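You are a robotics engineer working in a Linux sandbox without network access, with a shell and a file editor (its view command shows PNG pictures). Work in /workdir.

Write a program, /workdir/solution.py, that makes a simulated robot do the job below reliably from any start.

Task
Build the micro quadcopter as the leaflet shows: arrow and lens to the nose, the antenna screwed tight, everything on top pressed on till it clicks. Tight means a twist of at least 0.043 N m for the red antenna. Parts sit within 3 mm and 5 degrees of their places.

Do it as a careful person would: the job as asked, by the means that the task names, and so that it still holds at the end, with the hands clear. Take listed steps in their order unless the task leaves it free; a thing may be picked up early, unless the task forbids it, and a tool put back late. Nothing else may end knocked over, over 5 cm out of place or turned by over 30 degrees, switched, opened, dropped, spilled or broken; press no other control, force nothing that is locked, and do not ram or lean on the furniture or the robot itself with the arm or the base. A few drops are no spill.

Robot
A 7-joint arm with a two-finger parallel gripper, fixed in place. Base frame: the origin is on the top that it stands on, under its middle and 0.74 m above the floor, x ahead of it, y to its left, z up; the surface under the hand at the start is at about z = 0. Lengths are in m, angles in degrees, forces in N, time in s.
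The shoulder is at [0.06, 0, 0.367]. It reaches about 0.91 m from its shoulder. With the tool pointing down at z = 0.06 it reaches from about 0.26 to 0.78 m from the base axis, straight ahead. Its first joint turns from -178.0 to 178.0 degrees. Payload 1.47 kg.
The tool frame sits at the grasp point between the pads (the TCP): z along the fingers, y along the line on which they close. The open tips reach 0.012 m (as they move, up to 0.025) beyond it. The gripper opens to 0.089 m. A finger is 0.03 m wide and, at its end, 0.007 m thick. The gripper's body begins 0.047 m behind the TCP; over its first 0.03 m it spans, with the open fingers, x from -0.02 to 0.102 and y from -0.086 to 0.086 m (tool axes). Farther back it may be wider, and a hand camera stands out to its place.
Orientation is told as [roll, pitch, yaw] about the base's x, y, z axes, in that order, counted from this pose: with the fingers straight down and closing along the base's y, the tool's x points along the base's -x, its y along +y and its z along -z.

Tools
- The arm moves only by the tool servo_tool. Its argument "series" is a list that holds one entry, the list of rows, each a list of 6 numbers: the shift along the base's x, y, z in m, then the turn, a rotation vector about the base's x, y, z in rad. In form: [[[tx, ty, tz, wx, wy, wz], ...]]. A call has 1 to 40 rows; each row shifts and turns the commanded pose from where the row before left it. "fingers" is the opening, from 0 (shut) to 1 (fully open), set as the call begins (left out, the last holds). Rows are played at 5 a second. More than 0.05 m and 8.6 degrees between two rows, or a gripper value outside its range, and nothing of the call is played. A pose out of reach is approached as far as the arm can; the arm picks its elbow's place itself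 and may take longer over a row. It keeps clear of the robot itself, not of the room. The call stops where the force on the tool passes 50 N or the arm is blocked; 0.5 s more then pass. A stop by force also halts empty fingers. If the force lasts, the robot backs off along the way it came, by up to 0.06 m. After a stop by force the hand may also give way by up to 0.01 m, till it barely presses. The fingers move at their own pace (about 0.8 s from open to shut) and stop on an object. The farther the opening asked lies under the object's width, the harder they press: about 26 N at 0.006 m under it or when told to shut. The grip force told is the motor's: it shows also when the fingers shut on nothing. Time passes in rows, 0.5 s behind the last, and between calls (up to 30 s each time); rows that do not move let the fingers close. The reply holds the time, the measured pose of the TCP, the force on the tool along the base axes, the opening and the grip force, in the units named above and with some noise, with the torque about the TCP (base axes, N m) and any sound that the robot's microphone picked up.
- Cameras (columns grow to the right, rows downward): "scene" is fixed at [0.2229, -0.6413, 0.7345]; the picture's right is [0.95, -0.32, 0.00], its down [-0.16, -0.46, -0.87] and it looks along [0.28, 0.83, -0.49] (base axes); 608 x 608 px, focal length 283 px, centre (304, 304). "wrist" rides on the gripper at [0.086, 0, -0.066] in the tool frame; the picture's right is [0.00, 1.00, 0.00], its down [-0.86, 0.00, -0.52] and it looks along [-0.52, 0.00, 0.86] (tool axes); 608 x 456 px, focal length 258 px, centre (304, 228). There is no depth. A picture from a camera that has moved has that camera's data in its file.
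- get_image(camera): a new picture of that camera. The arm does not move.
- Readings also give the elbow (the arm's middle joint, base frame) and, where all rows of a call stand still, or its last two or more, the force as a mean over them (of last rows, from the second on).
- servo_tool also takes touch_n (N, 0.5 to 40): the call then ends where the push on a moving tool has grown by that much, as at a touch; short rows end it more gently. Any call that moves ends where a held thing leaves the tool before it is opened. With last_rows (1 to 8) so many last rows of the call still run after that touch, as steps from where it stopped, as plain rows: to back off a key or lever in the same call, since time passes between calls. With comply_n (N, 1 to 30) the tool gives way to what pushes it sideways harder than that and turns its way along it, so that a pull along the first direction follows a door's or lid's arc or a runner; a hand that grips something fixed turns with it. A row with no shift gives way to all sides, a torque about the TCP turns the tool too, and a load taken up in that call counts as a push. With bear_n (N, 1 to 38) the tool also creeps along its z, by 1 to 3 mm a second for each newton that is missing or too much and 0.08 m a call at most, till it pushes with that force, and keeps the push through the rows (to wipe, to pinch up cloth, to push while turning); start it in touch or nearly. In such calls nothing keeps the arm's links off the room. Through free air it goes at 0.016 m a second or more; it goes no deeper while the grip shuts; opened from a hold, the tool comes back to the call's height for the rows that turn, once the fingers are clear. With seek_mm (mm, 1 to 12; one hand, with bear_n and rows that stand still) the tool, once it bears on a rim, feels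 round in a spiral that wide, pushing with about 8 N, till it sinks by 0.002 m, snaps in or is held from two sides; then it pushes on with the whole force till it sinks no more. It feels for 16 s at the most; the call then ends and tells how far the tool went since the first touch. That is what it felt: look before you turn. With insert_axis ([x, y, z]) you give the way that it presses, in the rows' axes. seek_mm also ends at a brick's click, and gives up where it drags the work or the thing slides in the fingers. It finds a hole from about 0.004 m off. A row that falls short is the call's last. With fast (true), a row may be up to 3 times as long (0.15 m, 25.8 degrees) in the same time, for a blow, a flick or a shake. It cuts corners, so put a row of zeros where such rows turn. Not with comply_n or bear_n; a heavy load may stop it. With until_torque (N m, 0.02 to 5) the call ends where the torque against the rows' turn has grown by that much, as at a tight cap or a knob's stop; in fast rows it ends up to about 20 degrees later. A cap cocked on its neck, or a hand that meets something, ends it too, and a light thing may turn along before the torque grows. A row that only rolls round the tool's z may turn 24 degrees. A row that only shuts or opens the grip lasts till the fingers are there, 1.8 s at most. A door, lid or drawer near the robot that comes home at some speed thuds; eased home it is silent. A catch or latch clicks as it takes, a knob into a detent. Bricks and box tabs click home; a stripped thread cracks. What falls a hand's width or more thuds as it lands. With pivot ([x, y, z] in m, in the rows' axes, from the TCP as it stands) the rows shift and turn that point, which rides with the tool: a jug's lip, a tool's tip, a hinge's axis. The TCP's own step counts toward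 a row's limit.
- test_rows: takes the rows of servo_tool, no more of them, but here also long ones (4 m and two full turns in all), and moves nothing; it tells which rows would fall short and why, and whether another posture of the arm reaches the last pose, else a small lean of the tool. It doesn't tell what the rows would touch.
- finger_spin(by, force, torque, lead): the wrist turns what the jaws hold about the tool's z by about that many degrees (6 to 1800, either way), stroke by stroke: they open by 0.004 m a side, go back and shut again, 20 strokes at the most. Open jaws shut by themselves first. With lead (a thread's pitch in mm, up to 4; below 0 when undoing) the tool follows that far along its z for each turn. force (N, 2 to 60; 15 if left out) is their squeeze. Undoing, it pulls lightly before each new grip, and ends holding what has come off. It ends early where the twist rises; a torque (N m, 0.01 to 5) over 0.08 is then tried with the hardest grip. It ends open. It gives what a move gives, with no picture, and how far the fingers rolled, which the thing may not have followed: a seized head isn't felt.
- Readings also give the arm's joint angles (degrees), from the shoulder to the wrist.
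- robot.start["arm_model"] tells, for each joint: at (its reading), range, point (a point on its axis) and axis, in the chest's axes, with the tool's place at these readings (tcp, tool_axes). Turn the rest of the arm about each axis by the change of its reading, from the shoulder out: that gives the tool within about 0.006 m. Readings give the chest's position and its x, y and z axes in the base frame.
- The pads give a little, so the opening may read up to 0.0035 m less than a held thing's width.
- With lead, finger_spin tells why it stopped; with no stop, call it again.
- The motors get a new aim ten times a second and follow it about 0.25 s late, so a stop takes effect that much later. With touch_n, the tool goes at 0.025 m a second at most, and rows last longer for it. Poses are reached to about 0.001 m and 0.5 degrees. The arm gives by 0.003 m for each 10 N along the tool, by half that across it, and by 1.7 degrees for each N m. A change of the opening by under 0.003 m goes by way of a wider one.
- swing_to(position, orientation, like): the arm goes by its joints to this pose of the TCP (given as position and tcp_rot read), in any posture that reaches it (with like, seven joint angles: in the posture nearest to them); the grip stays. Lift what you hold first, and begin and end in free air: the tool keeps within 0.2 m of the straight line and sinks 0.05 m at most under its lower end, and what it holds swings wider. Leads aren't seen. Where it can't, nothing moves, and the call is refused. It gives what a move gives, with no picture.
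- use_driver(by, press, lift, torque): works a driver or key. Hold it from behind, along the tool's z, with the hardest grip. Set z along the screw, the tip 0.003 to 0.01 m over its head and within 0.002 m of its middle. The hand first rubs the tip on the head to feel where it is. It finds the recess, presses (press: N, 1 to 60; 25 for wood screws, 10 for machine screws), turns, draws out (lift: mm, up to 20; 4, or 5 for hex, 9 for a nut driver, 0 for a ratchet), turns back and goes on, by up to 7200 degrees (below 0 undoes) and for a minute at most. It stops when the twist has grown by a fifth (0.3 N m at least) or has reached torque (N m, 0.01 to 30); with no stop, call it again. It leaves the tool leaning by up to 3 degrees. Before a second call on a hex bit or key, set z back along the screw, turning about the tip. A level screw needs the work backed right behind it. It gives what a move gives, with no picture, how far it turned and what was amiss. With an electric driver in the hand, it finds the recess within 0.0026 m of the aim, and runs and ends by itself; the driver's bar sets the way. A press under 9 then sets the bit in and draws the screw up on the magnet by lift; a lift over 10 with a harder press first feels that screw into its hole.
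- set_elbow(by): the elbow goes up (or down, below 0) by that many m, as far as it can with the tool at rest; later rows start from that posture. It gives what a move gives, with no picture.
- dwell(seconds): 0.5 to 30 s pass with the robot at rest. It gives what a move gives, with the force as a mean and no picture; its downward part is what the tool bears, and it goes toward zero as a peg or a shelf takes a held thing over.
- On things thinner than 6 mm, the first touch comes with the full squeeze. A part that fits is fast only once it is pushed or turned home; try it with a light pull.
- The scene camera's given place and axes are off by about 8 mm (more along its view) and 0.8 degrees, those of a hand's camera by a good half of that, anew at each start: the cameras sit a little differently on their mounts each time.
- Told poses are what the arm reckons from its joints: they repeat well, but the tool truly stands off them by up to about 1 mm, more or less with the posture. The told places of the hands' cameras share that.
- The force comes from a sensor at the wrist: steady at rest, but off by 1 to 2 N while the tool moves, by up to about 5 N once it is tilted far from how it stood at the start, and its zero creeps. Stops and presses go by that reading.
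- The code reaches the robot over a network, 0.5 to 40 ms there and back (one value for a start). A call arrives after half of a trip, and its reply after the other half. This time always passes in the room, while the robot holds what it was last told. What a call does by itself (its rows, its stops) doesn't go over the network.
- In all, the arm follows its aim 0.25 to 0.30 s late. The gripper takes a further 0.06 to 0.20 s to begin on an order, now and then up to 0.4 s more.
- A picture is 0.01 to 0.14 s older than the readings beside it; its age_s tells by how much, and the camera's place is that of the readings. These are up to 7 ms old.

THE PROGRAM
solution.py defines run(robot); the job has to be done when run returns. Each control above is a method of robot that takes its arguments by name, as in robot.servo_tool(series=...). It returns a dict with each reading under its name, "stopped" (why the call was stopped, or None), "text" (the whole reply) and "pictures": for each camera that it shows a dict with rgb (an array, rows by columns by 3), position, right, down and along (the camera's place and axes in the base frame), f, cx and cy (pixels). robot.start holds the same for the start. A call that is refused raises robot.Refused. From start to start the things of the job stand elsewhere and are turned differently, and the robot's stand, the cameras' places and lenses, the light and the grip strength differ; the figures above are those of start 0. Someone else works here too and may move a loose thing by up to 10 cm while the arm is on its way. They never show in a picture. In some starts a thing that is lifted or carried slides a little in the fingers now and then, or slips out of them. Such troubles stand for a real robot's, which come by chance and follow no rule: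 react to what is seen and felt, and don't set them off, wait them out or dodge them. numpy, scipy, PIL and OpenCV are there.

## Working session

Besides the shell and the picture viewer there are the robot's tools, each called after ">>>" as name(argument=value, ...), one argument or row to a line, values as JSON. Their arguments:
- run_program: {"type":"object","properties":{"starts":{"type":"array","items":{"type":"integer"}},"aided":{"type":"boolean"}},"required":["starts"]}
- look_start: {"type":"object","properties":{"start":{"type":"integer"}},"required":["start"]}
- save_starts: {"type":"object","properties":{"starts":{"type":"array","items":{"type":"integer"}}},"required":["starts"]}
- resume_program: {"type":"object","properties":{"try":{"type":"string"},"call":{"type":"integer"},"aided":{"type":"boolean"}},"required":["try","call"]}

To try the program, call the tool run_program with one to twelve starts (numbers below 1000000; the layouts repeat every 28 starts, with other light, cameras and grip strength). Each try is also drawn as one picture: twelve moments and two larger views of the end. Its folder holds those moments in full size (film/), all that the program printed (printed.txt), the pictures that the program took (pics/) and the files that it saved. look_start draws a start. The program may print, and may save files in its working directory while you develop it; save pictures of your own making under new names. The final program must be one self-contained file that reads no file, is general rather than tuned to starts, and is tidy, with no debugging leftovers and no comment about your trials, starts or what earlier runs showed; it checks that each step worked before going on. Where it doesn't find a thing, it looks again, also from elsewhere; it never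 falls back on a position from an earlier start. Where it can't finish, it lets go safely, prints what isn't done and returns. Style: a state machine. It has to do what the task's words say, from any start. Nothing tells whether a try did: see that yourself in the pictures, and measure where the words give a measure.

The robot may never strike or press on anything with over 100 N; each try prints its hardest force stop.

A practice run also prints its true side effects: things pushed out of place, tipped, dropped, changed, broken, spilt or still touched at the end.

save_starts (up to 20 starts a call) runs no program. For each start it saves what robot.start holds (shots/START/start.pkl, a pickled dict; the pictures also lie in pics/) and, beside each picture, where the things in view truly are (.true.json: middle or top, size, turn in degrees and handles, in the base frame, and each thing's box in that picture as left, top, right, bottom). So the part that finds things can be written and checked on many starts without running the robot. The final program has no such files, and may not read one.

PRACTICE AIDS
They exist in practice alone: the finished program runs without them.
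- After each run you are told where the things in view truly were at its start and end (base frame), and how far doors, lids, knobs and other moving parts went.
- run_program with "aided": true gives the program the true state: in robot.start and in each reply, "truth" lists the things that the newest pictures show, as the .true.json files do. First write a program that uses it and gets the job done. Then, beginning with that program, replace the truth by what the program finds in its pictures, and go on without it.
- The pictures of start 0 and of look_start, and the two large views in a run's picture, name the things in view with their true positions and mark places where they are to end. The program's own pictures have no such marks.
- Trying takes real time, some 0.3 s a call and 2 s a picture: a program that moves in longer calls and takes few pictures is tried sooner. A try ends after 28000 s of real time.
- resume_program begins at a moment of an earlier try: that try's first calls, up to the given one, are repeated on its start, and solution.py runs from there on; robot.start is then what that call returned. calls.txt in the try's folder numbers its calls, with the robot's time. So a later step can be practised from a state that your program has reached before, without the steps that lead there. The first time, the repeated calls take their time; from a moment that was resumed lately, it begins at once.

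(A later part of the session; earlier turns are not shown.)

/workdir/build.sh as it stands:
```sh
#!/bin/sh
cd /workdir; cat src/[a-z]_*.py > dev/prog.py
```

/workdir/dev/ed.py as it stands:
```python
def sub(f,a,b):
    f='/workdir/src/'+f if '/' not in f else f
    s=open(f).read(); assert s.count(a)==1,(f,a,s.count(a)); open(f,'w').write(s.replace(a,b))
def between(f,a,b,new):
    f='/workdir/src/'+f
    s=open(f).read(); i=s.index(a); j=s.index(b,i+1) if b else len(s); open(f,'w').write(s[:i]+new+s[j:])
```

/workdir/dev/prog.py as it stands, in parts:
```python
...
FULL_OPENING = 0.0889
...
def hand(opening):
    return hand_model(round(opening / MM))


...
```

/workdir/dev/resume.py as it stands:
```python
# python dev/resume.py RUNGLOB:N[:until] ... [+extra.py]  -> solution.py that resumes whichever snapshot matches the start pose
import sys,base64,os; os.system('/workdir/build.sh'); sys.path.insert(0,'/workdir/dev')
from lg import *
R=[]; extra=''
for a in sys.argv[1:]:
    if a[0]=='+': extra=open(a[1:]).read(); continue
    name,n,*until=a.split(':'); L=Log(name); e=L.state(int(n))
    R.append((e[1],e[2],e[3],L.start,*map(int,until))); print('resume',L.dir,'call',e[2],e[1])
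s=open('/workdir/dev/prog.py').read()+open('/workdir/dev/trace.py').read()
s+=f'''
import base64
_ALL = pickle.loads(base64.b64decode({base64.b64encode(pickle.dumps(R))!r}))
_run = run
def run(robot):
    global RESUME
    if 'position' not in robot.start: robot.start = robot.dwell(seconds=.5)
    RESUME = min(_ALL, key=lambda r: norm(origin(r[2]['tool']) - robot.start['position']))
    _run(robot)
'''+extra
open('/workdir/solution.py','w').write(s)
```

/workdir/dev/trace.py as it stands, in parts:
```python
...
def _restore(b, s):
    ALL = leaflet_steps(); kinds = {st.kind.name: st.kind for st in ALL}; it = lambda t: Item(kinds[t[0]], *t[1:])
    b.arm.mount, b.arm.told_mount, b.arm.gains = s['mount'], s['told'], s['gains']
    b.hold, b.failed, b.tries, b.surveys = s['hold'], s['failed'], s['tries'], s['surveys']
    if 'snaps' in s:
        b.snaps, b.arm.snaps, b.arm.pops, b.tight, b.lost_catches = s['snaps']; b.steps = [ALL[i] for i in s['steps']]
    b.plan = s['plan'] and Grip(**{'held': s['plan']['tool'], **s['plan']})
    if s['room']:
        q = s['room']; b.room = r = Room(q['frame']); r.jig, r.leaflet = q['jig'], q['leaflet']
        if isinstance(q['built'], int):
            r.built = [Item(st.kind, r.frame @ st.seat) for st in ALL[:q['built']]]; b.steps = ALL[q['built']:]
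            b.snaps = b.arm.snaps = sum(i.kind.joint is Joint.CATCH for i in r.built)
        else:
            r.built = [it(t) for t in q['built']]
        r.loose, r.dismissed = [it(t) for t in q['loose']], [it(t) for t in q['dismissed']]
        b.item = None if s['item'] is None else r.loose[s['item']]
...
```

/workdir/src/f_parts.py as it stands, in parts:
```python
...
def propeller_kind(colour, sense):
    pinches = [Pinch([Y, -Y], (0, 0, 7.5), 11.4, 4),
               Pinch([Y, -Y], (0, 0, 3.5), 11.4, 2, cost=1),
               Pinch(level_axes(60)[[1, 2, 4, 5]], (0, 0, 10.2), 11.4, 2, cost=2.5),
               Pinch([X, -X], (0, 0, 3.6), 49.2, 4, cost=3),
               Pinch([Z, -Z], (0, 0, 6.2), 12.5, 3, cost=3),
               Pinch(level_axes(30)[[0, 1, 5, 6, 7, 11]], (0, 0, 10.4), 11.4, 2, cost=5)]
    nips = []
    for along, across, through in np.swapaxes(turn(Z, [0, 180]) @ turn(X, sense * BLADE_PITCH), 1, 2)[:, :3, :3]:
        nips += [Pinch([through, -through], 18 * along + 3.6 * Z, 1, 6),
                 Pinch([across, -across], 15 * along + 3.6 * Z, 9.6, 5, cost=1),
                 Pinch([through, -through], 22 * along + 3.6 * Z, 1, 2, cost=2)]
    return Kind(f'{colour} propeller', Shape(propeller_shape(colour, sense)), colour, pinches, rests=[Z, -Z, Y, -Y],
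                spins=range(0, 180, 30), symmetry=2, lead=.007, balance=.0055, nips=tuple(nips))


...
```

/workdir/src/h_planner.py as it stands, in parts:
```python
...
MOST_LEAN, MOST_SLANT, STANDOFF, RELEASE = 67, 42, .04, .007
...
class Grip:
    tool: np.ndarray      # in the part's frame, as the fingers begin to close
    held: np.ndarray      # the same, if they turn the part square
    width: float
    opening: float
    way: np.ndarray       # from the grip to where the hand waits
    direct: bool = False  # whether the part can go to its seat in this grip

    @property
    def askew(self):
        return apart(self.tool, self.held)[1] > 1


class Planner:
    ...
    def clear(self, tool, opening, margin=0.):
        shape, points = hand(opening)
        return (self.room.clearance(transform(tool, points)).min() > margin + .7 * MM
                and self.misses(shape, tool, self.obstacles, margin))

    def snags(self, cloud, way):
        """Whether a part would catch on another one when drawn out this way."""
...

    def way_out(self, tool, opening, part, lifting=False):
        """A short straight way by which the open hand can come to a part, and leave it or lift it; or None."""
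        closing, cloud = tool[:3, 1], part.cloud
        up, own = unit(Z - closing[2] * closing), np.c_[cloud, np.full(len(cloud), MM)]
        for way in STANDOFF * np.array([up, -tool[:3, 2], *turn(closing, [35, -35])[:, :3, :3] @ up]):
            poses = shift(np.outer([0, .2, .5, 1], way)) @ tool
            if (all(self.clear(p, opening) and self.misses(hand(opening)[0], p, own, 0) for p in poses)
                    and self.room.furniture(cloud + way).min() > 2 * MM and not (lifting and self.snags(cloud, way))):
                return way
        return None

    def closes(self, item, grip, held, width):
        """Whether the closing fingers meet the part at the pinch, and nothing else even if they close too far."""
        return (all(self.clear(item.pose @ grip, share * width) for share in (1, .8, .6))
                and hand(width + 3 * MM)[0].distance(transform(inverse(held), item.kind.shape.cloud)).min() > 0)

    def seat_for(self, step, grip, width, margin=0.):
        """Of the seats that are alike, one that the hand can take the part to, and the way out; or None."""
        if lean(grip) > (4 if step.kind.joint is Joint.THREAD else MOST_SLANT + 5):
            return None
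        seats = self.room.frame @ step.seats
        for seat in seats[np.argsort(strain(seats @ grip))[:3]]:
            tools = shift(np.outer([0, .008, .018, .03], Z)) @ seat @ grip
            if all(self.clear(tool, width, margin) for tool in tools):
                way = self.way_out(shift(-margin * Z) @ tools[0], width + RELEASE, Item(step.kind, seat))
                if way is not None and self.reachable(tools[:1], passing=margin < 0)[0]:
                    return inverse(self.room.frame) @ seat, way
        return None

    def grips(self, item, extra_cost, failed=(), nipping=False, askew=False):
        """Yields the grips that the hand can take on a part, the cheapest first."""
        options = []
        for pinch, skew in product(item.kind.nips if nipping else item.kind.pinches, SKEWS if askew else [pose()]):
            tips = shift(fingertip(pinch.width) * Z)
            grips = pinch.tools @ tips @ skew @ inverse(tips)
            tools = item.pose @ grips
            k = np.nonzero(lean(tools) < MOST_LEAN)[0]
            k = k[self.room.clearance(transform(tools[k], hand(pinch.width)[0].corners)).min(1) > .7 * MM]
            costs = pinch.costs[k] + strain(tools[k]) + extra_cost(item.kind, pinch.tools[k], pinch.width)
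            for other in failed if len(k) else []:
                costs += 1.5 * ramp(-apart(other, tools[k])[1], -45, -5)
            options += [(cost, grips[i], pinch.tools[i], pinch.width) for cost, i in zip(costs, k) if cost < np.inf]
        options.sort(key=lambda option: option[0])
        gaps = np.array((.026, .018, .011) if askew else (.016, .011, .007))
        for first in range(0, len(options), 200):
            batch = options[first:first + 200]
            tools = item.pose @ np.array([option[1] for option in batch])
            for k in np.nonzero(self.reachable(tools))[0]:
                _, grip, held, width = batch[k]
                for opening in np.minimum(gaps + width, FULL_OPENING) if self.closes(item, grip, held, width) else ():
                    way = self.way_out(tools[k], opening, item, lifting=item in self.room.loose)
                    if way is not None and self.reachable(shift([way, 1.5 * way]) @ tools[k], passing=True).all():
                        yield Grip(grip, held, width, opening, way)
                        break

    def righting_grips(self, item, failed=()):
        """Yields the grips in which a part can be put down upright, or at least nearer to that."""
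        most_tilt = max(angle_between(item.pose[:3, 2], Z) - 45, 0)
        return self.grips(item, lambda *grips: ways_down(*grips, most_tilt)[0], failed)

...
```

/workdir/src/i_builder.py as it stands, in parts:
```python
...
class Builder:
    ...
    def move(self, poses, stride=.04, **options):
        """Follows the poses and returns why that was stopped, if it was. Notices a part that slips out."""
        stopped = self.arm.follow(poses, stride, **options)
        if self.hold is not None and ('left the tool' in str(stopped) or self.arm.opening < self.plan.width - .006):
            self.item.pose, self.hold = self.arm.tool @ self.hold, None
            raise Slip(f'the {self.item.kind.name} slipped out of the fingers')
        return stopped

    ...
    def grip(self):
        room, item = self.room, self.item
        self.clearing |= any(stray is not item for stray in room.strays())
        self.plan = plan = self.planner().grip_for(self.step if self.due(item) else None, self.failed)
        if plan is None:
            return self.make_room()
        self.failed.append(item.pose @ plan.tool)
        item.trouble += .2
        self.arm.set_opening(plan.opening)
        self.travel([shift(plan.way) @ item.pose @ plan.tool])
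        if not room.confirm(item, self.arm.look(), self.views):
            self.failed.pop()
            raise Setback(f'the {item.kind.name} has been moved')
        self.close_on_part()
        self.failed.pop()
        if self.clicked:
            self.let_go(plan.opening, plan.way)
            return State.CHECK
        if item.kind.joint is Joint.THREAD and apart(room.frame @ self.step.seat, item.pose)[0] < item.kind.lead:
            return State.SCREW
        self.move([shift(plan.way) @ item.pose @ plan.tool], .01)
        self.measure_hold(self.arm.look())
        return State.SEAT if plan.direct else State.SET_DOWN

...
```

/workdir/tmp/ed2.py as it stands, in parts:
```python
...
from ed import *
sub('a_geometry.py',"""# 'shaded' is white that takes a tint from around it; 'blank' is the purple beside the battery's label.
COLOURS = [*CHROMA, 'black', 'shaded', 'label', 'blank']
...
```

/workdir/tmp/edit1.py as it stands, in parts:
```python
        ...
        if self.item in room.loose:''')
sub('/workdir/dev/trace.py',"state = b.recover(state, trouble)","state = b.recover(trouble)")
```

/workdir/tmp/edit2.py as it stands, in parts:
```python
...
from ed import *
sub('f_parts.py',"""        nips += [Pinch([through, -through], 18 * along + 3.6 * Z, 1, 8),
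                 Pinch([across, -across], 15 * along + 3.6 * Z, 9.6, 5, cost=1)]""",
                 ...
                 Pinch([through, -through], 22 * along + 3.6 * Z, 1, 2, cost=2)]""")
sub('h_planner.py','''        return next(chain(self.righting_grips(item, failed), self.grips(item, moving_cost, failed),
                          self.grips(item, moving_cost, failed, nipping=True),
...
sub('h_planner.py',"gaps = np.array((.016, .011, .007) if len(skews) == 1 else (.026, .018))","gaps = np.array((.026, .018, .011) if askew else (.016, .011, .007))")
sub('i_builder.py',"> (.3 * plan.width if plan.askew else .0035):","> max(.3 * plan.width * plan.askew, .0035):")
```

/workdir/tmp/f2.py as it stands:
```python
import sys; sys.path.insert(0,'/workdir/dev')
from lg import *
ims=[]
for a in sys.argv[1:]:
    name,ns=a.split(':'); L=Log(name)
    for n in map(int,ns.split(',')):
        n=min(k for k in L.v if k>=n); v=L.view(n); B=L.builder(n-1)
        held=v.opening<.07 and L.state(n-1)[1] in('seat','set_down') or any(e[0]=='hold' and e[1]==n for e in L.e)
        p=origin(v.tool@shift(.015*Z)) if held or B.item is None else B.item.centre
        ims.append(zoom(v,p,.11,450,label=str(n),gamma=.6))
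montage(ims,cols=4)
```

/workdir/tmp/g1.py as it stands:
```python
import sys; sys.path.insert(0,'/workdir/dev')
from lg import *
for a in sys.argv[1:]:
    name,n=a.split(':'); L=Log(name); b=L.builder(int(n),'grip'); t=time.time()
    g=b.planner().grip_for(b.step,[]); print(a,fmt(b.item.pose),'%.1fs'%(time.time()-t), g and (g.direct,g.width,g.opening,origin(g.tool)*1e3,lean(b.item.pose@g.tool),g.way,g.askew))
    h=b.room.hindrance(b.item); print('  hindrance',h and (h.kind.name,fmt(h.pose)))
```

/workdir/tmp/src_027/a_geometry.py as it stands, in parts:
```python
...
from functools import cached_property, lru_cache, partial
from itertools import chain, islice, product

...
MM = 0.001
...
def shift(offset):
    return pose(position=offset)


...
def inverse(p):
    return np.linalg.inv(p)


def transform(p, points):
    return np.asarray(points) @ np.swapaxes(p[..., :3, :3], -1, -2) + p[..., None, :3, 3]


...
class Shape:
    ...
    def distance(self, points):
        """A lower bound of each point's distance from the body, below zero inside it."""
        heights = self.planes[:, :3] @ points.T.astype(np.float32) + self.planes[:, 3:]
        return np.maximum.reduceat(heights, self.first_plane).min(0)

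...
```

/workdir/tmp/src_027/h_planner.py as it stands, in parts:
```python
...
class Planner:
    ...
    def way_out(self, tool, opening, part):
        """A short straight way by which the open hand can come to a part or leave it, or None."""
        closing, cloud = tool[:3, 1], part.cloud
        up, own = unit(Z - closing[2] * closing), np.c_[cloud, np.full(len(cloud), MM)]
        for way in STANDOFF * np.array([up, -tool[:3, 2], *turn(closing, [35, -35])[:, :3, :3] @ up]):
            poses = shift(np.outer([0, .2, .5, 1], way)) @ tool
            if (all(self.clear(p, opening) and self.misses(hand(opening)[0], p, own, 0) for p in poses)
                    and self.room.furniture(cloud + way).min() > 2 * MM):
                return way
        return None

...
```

```bash
cd /workdir && export OMP_NUM_THREADS=1 OPENBLAS_NUM_THREADS=1; (python tmp/g2.py 022_start66:451 026_start60:603 027_start66:485 > tmp/o1.txt &  python tmp/g1.py 026_start60:603 027_start66:485 > tmp/o2.txt; wait); cat tmp/o1.txt tmp/o2.txt; python tmp/f2.py 026_start60:600,603 027_start66:482,485,494,497,522,525
```

```text
orange propeller (408.7,225.7,48.9) tilt 69.5 yaw 97.2 [[-0.1, -0.51, 0.85], [0.78, 0.5, 0.39], [-0.62, 0.7, 0.35]]
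0.001 lean ok 546 corners 332 reach 313 clear 0 closes 0 way 0 nosnag 0
0.0096 lean ok 420 corners 231 reach 102 clear 0 closes 0 way 0 nosnag 0
0.001 lean ok 182 corners 104 reach 98 clear 0 closes 0 way 0 nosnag 0
0.001 lean ok 546 corners 493 reach 143 clear 0 closes 0 way 0 nosnag 0
0.0096 lean ok 504 corners 465 reach 450 clear 0 closes 0 way 0 nosnag 0
0.001 lean ok 182 corners 167 reach 51 clear 14 closes 14 way 14 nosnag 0
  covered [0. 0. 1.] [0. 0. 0. 0. 0. 0. 0. 0. 0. 0. 0. 0. 0.]
  covered [ 0.1  -0.78  0.62] [0.   0.   0.   0.   0.   0.   0.18 0.   0.   0.   0.   0.   0.  ]
orange propeller (459.2,333.5,39.3) tilt 166.2 yaw -104.9 [[-0.26, -0.95, 0.19], [-0.96, 0.23, -0.15], [0.09, -0.22, -0.97]]
0.001 lean ok 378 corners 155 reach 129 clear 0 closes 0 way 0 nosnag 0
0.0096 lean ok 504 corners 55 reach 19 clear 0 closes 0 way 0 nosnag 0
0.001 lean ok 126 corners 64 reach 53 clear 0 closes 0 way 0 nosnag 0
0.001 0 0
0.0096 lean ok 588 corners 148 reach 140 clear 0 closes 0 way 0 nosnag 0
0.001 0 0
  covered [0. 0. 1.] [0. 0. 0. 0. 0. 0. 0. 0. 0. 0. 0. 0. 0.]
  covered [-0.26 -0.96  0.09] [0.52 0.27 0.76 0.47 0.   0.   0.   0.   0.   0.   0.   0.   0.  ]
orange propeller (264.5,320.0,35.1) tilt 75.9 yaw 100.9 [[-0.14, -0.43, 0.89], [0.74, 0.55, 0.38], [-0.65, 0.72, 0.24]]
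0.001 lean ok 546 corners 88 reach 59 clear 0 closes 0 way 0 nosnag 0
0.0096 420 0
0.001 lean ok 182 corners 18 reach 16 clear 0 closes 0 way 0 nosnag 0
0.001 lean ok 546 corners 457 reach 130 clear 43 closes 43 way 43 nosnag 43
0.0096 lean ok 504 corners 407 reach 376 clear 0 closes 0 way 0 nosnag 0
0.001 lean ok 182 corners 156 reach 46 clear 29 closes 29 way 28 nosnag 28
  covered [0. 0. 1.] [0.   0.   0.   0.   0.   0.   0.   0.   0.   0.   0.   0.   0.01]
  covered [ 0.14 -0.74  0.65] [0.   0.   0.   0.   0.   0.   0.   0.   0.   0.   0.   0.   0.17]
026_start60:603 (459.2,333.5,39.3) tilt 166.2 yaw -104.9 17.1s None
  hindrance None
027_start66:485 (264.5,320.0,35.1) tilt 75.9 yaw 100.9 4.5s (False, 0.001, np.float64(0.017), array([-33.49,  14.59,  -2.59]), np.float64(47.96437156090651), array([-0.02, -0.01,  0.03]), np.False_)
  hindrance ('duct', '(275.0,339.4,18.0) tilt 0.0 yaw -90.2')
```

View /workdir/tmp/m.png

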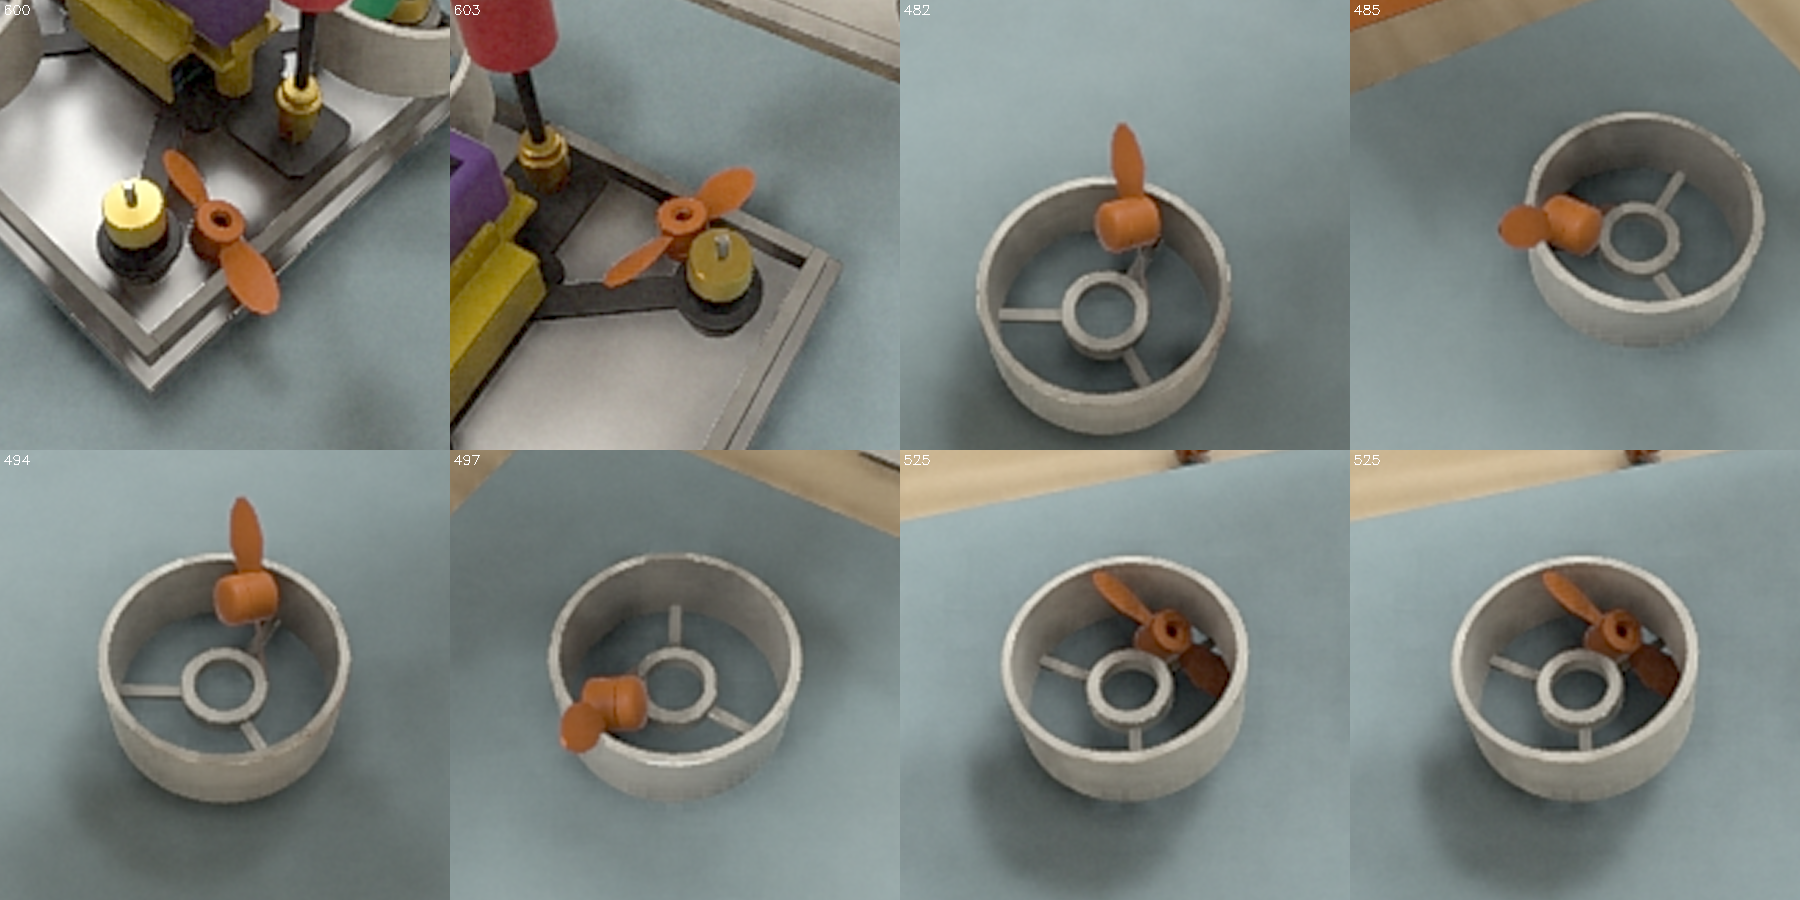

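```bash
cd /workdir && cat > tmp/edit3.py <<'EOF'
import sys; sys.path.insert(0,'/workdir/dev')
from ed import *
sub('f_parts.py',"15 * along + 3.6 * Z, 9.6, 5, cost=1)","19 * along + 3.6 * Z, 9.2, 5, cost=1)")
sub('h_planner.py','''    def way_out(self, tool, opening, part, lifting=False):
        """A short straight way by which the open hand can come to a part, and leave it or lift it; or None."""''',
'''    def way_up(self, tool, width, part, way_in):
        """A short straight way by which the closed hand can draw a part out, or None."""
        for way in (way_in, STANDOFF * Z):
            if not self.snags(part.cloud, way) and all(self.clear(shift(s * way) @ tool, width) for s in (.2, .5, 1)):
                return way
        return None

    def way_out(self, tool, opening, part):
        """A short straight way by which the open hand can come to a part or leave it, or None."""''')
sub('h_planner.py'," > 2 * MM and not (lifting and self.snags(cloud, way))):"," > 2 * MM):")
between('h_planner.py',"        gaps = np.array((.026","    def righting_grips",'''        for first in range(0, len(options), 200):
            batch = [option[1:] for option in options[first:first + 200]]
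            reachable = self.reachable(item.pose @ np.array([grip for grip, *_ in batch]))
            yield from filter(None, (self.worked_out(item, *option) for option in compress(batch, reachable)))

''')
between('h_planner.py',"    def closes(self","    def seat_for(",'')
sub('h_planner.py','''    def grips(self, item''','''    def worked_out(self, item, grip, held, width):
        """The whole plan for a grip, or None. The fingers must meet nothing else, even if they close too far."""
        tool, own = item.pose @ grip, transform(inverse(held), item.kind.shape.cloud)
        if (not all(self.clear(tool, share * width) for share in (1, .8, .6))
                or hand(width + 3 * MM)[0].distance(own).min() < 0):
            return None
        for gap in (.016, .011, .007) if np.allclose(grip, held) else (.026, .018, .011):
            opening = min(width + gap, FULL_OPENING)
            way = self.way_out(tool, opening, item)
            if way is not None and self.reachable(shift([way, 1.5 * way]) @ tool, passing=True).all():
                lift = way if item in self.room.built else self.way_up(tool, width, item, way)
                return None if lift is None else Grip(grip, held, width, opening, way, lift)
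        return None

    def grips(self, item''')
sub('h_planner.py','''    way: np.ndarray       # from the grip to where the hand waits
''','''    way: np.ndarray       # from the grip to where the open hand waits
    lift: np.ndarray      # from the grip to where the part is free
''')
sub('a_geometry.py',"import chain, islice, product","import chain, compress, islice, product")
sub('i_builder.py',"""        self.move([shift(plan.way) @ item.pose @ plan.tool], .01)
        self.measure_hold""","""        self.move([shift(plan.lift) @ item.pose @ plan.tool], .01)
        self.measure_hold""")
sub('/workdir/dev/trace.py',"{'held': s['plan']['tool'], **s['plan']}","{'held': s['plan']['tool'], 'lift': s['plan']['way'], **s['plan']}")
EOF
python tmp/edit3.py && ./build.sh; export OMP_NUM_THREADS=1 OPENBLAS_NUM_THREADS=1; (python tmp/g1.py 022_start66:451  027_start66:485 > tmp/o1.txt &  python tmp/g1.py 026_start60:603 022_start60:588 027_start66:525 > tmp/o2.txt; wait); cat tmp/o1.txt tmp/o2.txt
```

```text
022_start66:451 (408.7,225.7,48.9) tilt 69.5 yaw 97.2 24.0s (False, 0.001, 0.017, array([-44.31,   5.48,   1.27]), np.float64(37.46803476735367), array([-0.02, -0.02,  0.03]), np.False_)
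  hindrance ('duct', '(424.1,237.2,37.0) tilt 0.0 yaw -120.1')
027_start66:485 (264.5,320.0,35.1) tilt 75.9 yaw 100.9 4.0s (False, 0.0092, 0.0252, array([-39.72,   4.25,  13.62]), np.float64(40.26417677287784), array([ 0.02, -0.01,  0.03]), np.False_)
  hindrance ('duct', '(275.0,339.4,18.0) tilt 0.0 yaw -90.2')
026_start60:603 (459.2,333.5,39.3) tilt 166.2 yaw -104.9 17.7s (False, 0.0092, 0.035199999999999995, array([-31.5 ,  -8.9 , -17.37]), np.float64(11.571020496749657), array([0.01, 0.  , 0.04]), np.True_)
  hindrance None
022_start60:588 (456.3,334.3,39.5) tilt 150.1 yaw 76.2 28.3s None
  hindrance ('duct', '(475.1,322.0,37.0) tilt 0.0 yaw -119.9')
027_start66:525 (633.3,219.5,21.0) tilt 5.8 yaw -9.9 0.7s (True, 0.058, 0.07400000000000001, array([ 0.  ,  0.  , 29.19]), np.float64(5.817993210123291), array([ 0.  , -0.  ,  0.04]), np.False_)
  hindrance None
```

```bash
cd /workdir && python dev/resume.py 022_start60:575 022_start66:451:10
```

```text
resume /workdir/runs/022_start60 call 575 inspect
resume /workdir/runs/022_start66 call 451 inspect
```

>>> resume_program(
  try="022_start66",
  call=451,
)

```text
start 66: the program ran to its end; ended at 847 s after 52 calls; force stops 0; side effects: none; picture: runs/028_start66/film.png
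truly, at the start (base frame, m): green flight controller middle [0.505, 0.131, 0.017], turned 127.0 degrees; blue camera middle [0.693, 0.219, 0.028], turned 27.0 degrees; yellow cover middle [0.679, 0.361, 0.031], turned 52.0 degrees; slim purple battery middle [0.791, 0.156, 0.009], turned 171.0 degrees; red antenna middle [0.169, 0.357, 0.03], turned 179.0 degrees; white duct middle [0.32, 0.344, 0.029], turned -121.0 degrees; white duct middle [0.59, 0.381, 0.029], turned -27.0 degrees; white duct middle [0.235, 0.305, 0.029], turned 0.0 degrees; white duct middle [0.335, 0.121, 0.022], turned 134.0 degrees; orange propeller middle [0.582, 0.115, 0.006], turned 98.0 degrees; orange propeller middle [0.565, 0.261, 0.025], turned 76.0 degrees; green propeller middle [0.8, 0.252, 0.007], turned -7.0 degrees; green propeller middle [0.708, 0.088, 0.007], turned 129.0 degrees; carbon frame middle [0.475, 0.28, 0.042], turned 0.0 degrees; blue jig board middle [0.475, 0.28, 0.017], turned 0.0 degrees
truly, at the end (base frame, m): blue camera middle [0.475, 0.228, 0.047], turned 0.0 degrees; yellow cover middle [0.475, 0.279, 0.05], turned 180.0 degrees; slim purple battery middle [0.475, 0.279, 0.066], turned 0.0 degrees; red antenna middle [0.475, 0.326, 0.072], turned -29.0 degrees; white duct middle [0.425, 0.238, 0.048], turned 0.0 degrees; white duct middle [0.425, 0.322, 0.048], turned 120.0 degrees; white duct middle [0.525, 0.237, 0.048], turned 120.0 degrees; white duct middle [0.525, 0.321, 0.048], turned 120.0 degrees; orange propeller middle [0.582, 0.111, 0.006], turned 98.0 degrees; orange propeller middle [0.273, 0.343, 0.024], turned 138.0 degrees; green propeller middle [0.8, 0.252, 0.007], turned -7.0 degrees; green propeller middle [0.708, 0.088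, 0.007], turned 129.0 degrees; carbon frame middle [0.475, 0.279, 0.042], turned 0.0 degrees; blue jig board middle [0.475, 0.28, 0.017], turned 0.0 degrees; quadcopter leaflet middle [0.49, 0.553, 0.133], turned -2.0 degrees
GRIP: the orange propeller is not in the fingers as it should be
SET_DOWN: no room to put the orange propeller down
SET_DOWN: no room to put the orange propeller down
SET_DOWN: no room to put the orange propeller down
SET_DOWN: no room to put the orange propeller down
SET_DOWN: no room to put the orange propeller down
Not done: orange propeller, green propeller, green propeller, orange propeller.
clock 846.7 calls 503 cpu 35 rss 188
```

>>> resume_program(
  try="022_start60",
  call=575,
)

```text
start 60: the program ran to its end; ended at 1141 s after 92 calls; force stops 0; side effects: none; picture: runs/029_start60/film.png
truly, at the start (base frame, m): green flight controller middle [0.776, 0.355, 0.007], turned 56.0 degrees; blue camera middle [0.639, 0.323, 0.028], turned -142.0 degrees; yellow cover middle [0.687, 0.436, 0.021], turned -69.0 degrees; slim purple battery middle [0.765, 0.159, 0.01], turned -177.0 degrees; red antenna middle [0.241, 0.236, 0.048], turned 45.0 degrees; white duct middle [0.233, 0.177, 0.029], turned 169.0 degrees; white duct middle [0.528, 0.083, 0.011], turned -60.0 degrees; white duct middle [0.322, 0.11, 0.02], turned 64.0 degrees; white duct middle [0.227, 0.297, 0.029], turned -169.0 degrees; orange propeller middle [0.392, 0.384, 0.025], turned 44.0 degrees; orange propeller middle [0.653, 0.15, 0.025], turned 79.0 degrees; green propeller middle [0.246, 0.102, 0.007], turned -97.0 degrees; green propeller middle [0.44, 0.116, 0.007], turned -69.0 degrees; carbon frame middle [0.425, 0.28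, 0.042], turned 0.0 degrees; blue jig board middle [0.425, 0.28, 0.017], turned 0.0 degrees; quadcopter leaflet middle [0.409, 0.535, 0.133], turned 1.0 degrees
truly, at the end (base frame, m): green flight controller middle [0.547, 0.163, 0.036], turned 14.0 degrees; blue camera middle [0.561, 0.114, 0.028], turned 14.0 degrees; yellow cover middle [0.547, 0.162, 0.042], turned 14.0 degrees; slim purple battery middle [0.545, 0.158, 0.058], turned 14.0 degrees; red antenna middle [0.532, 0.201, 0.072], turned 58.0 degrees; white duct middle [0.51, 0.111, 0.023], turned 139.0 degrees; white duct middle [0.583, 0.213, 0.058], turned 141.0 degrees; white duct middle [0.606, 0.135, 0.04], turned 14.0 degrees; white duct middle [0.488, 0.19, 0.04], turned 136.0 degrees; orange propeller middle [0.458, 0.319, 0.032], turned -123.0 degrees; orange propeller middle [0.509, 0.109, 0.032], turned 14.0 degrees; green propeller middle [0.487, 0.188, 0.05], turned -166.0 degrees; green propeller middle [0.605, 0.132, 0.049], turned 14.0 degrees; quadcopter leaflet middle [0.409, 0.535, 0.133], turned 1.0 degrees; blue jig board middle [0.425, 0.28, 0.017], turned 0.0 degrees; carbon frame middle [0.548, 0.164, 0.034], turned 14.0 degrees
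GRIP: there is no grip on the orange propeller
GRIP: there is no grip on the orange propeller
GRIP: the fingers missed the orange propeller
GRIP: there is no grip on the orange propeller
GRIP: there is no grip on the orange propeller
GRIP: there is no grip on the orange propeller
GRIP: there is no grip on the orange propeller
Not done: duct, orange propeller.
clock 1140.5 calls 667 cpu 115 rss 258
```

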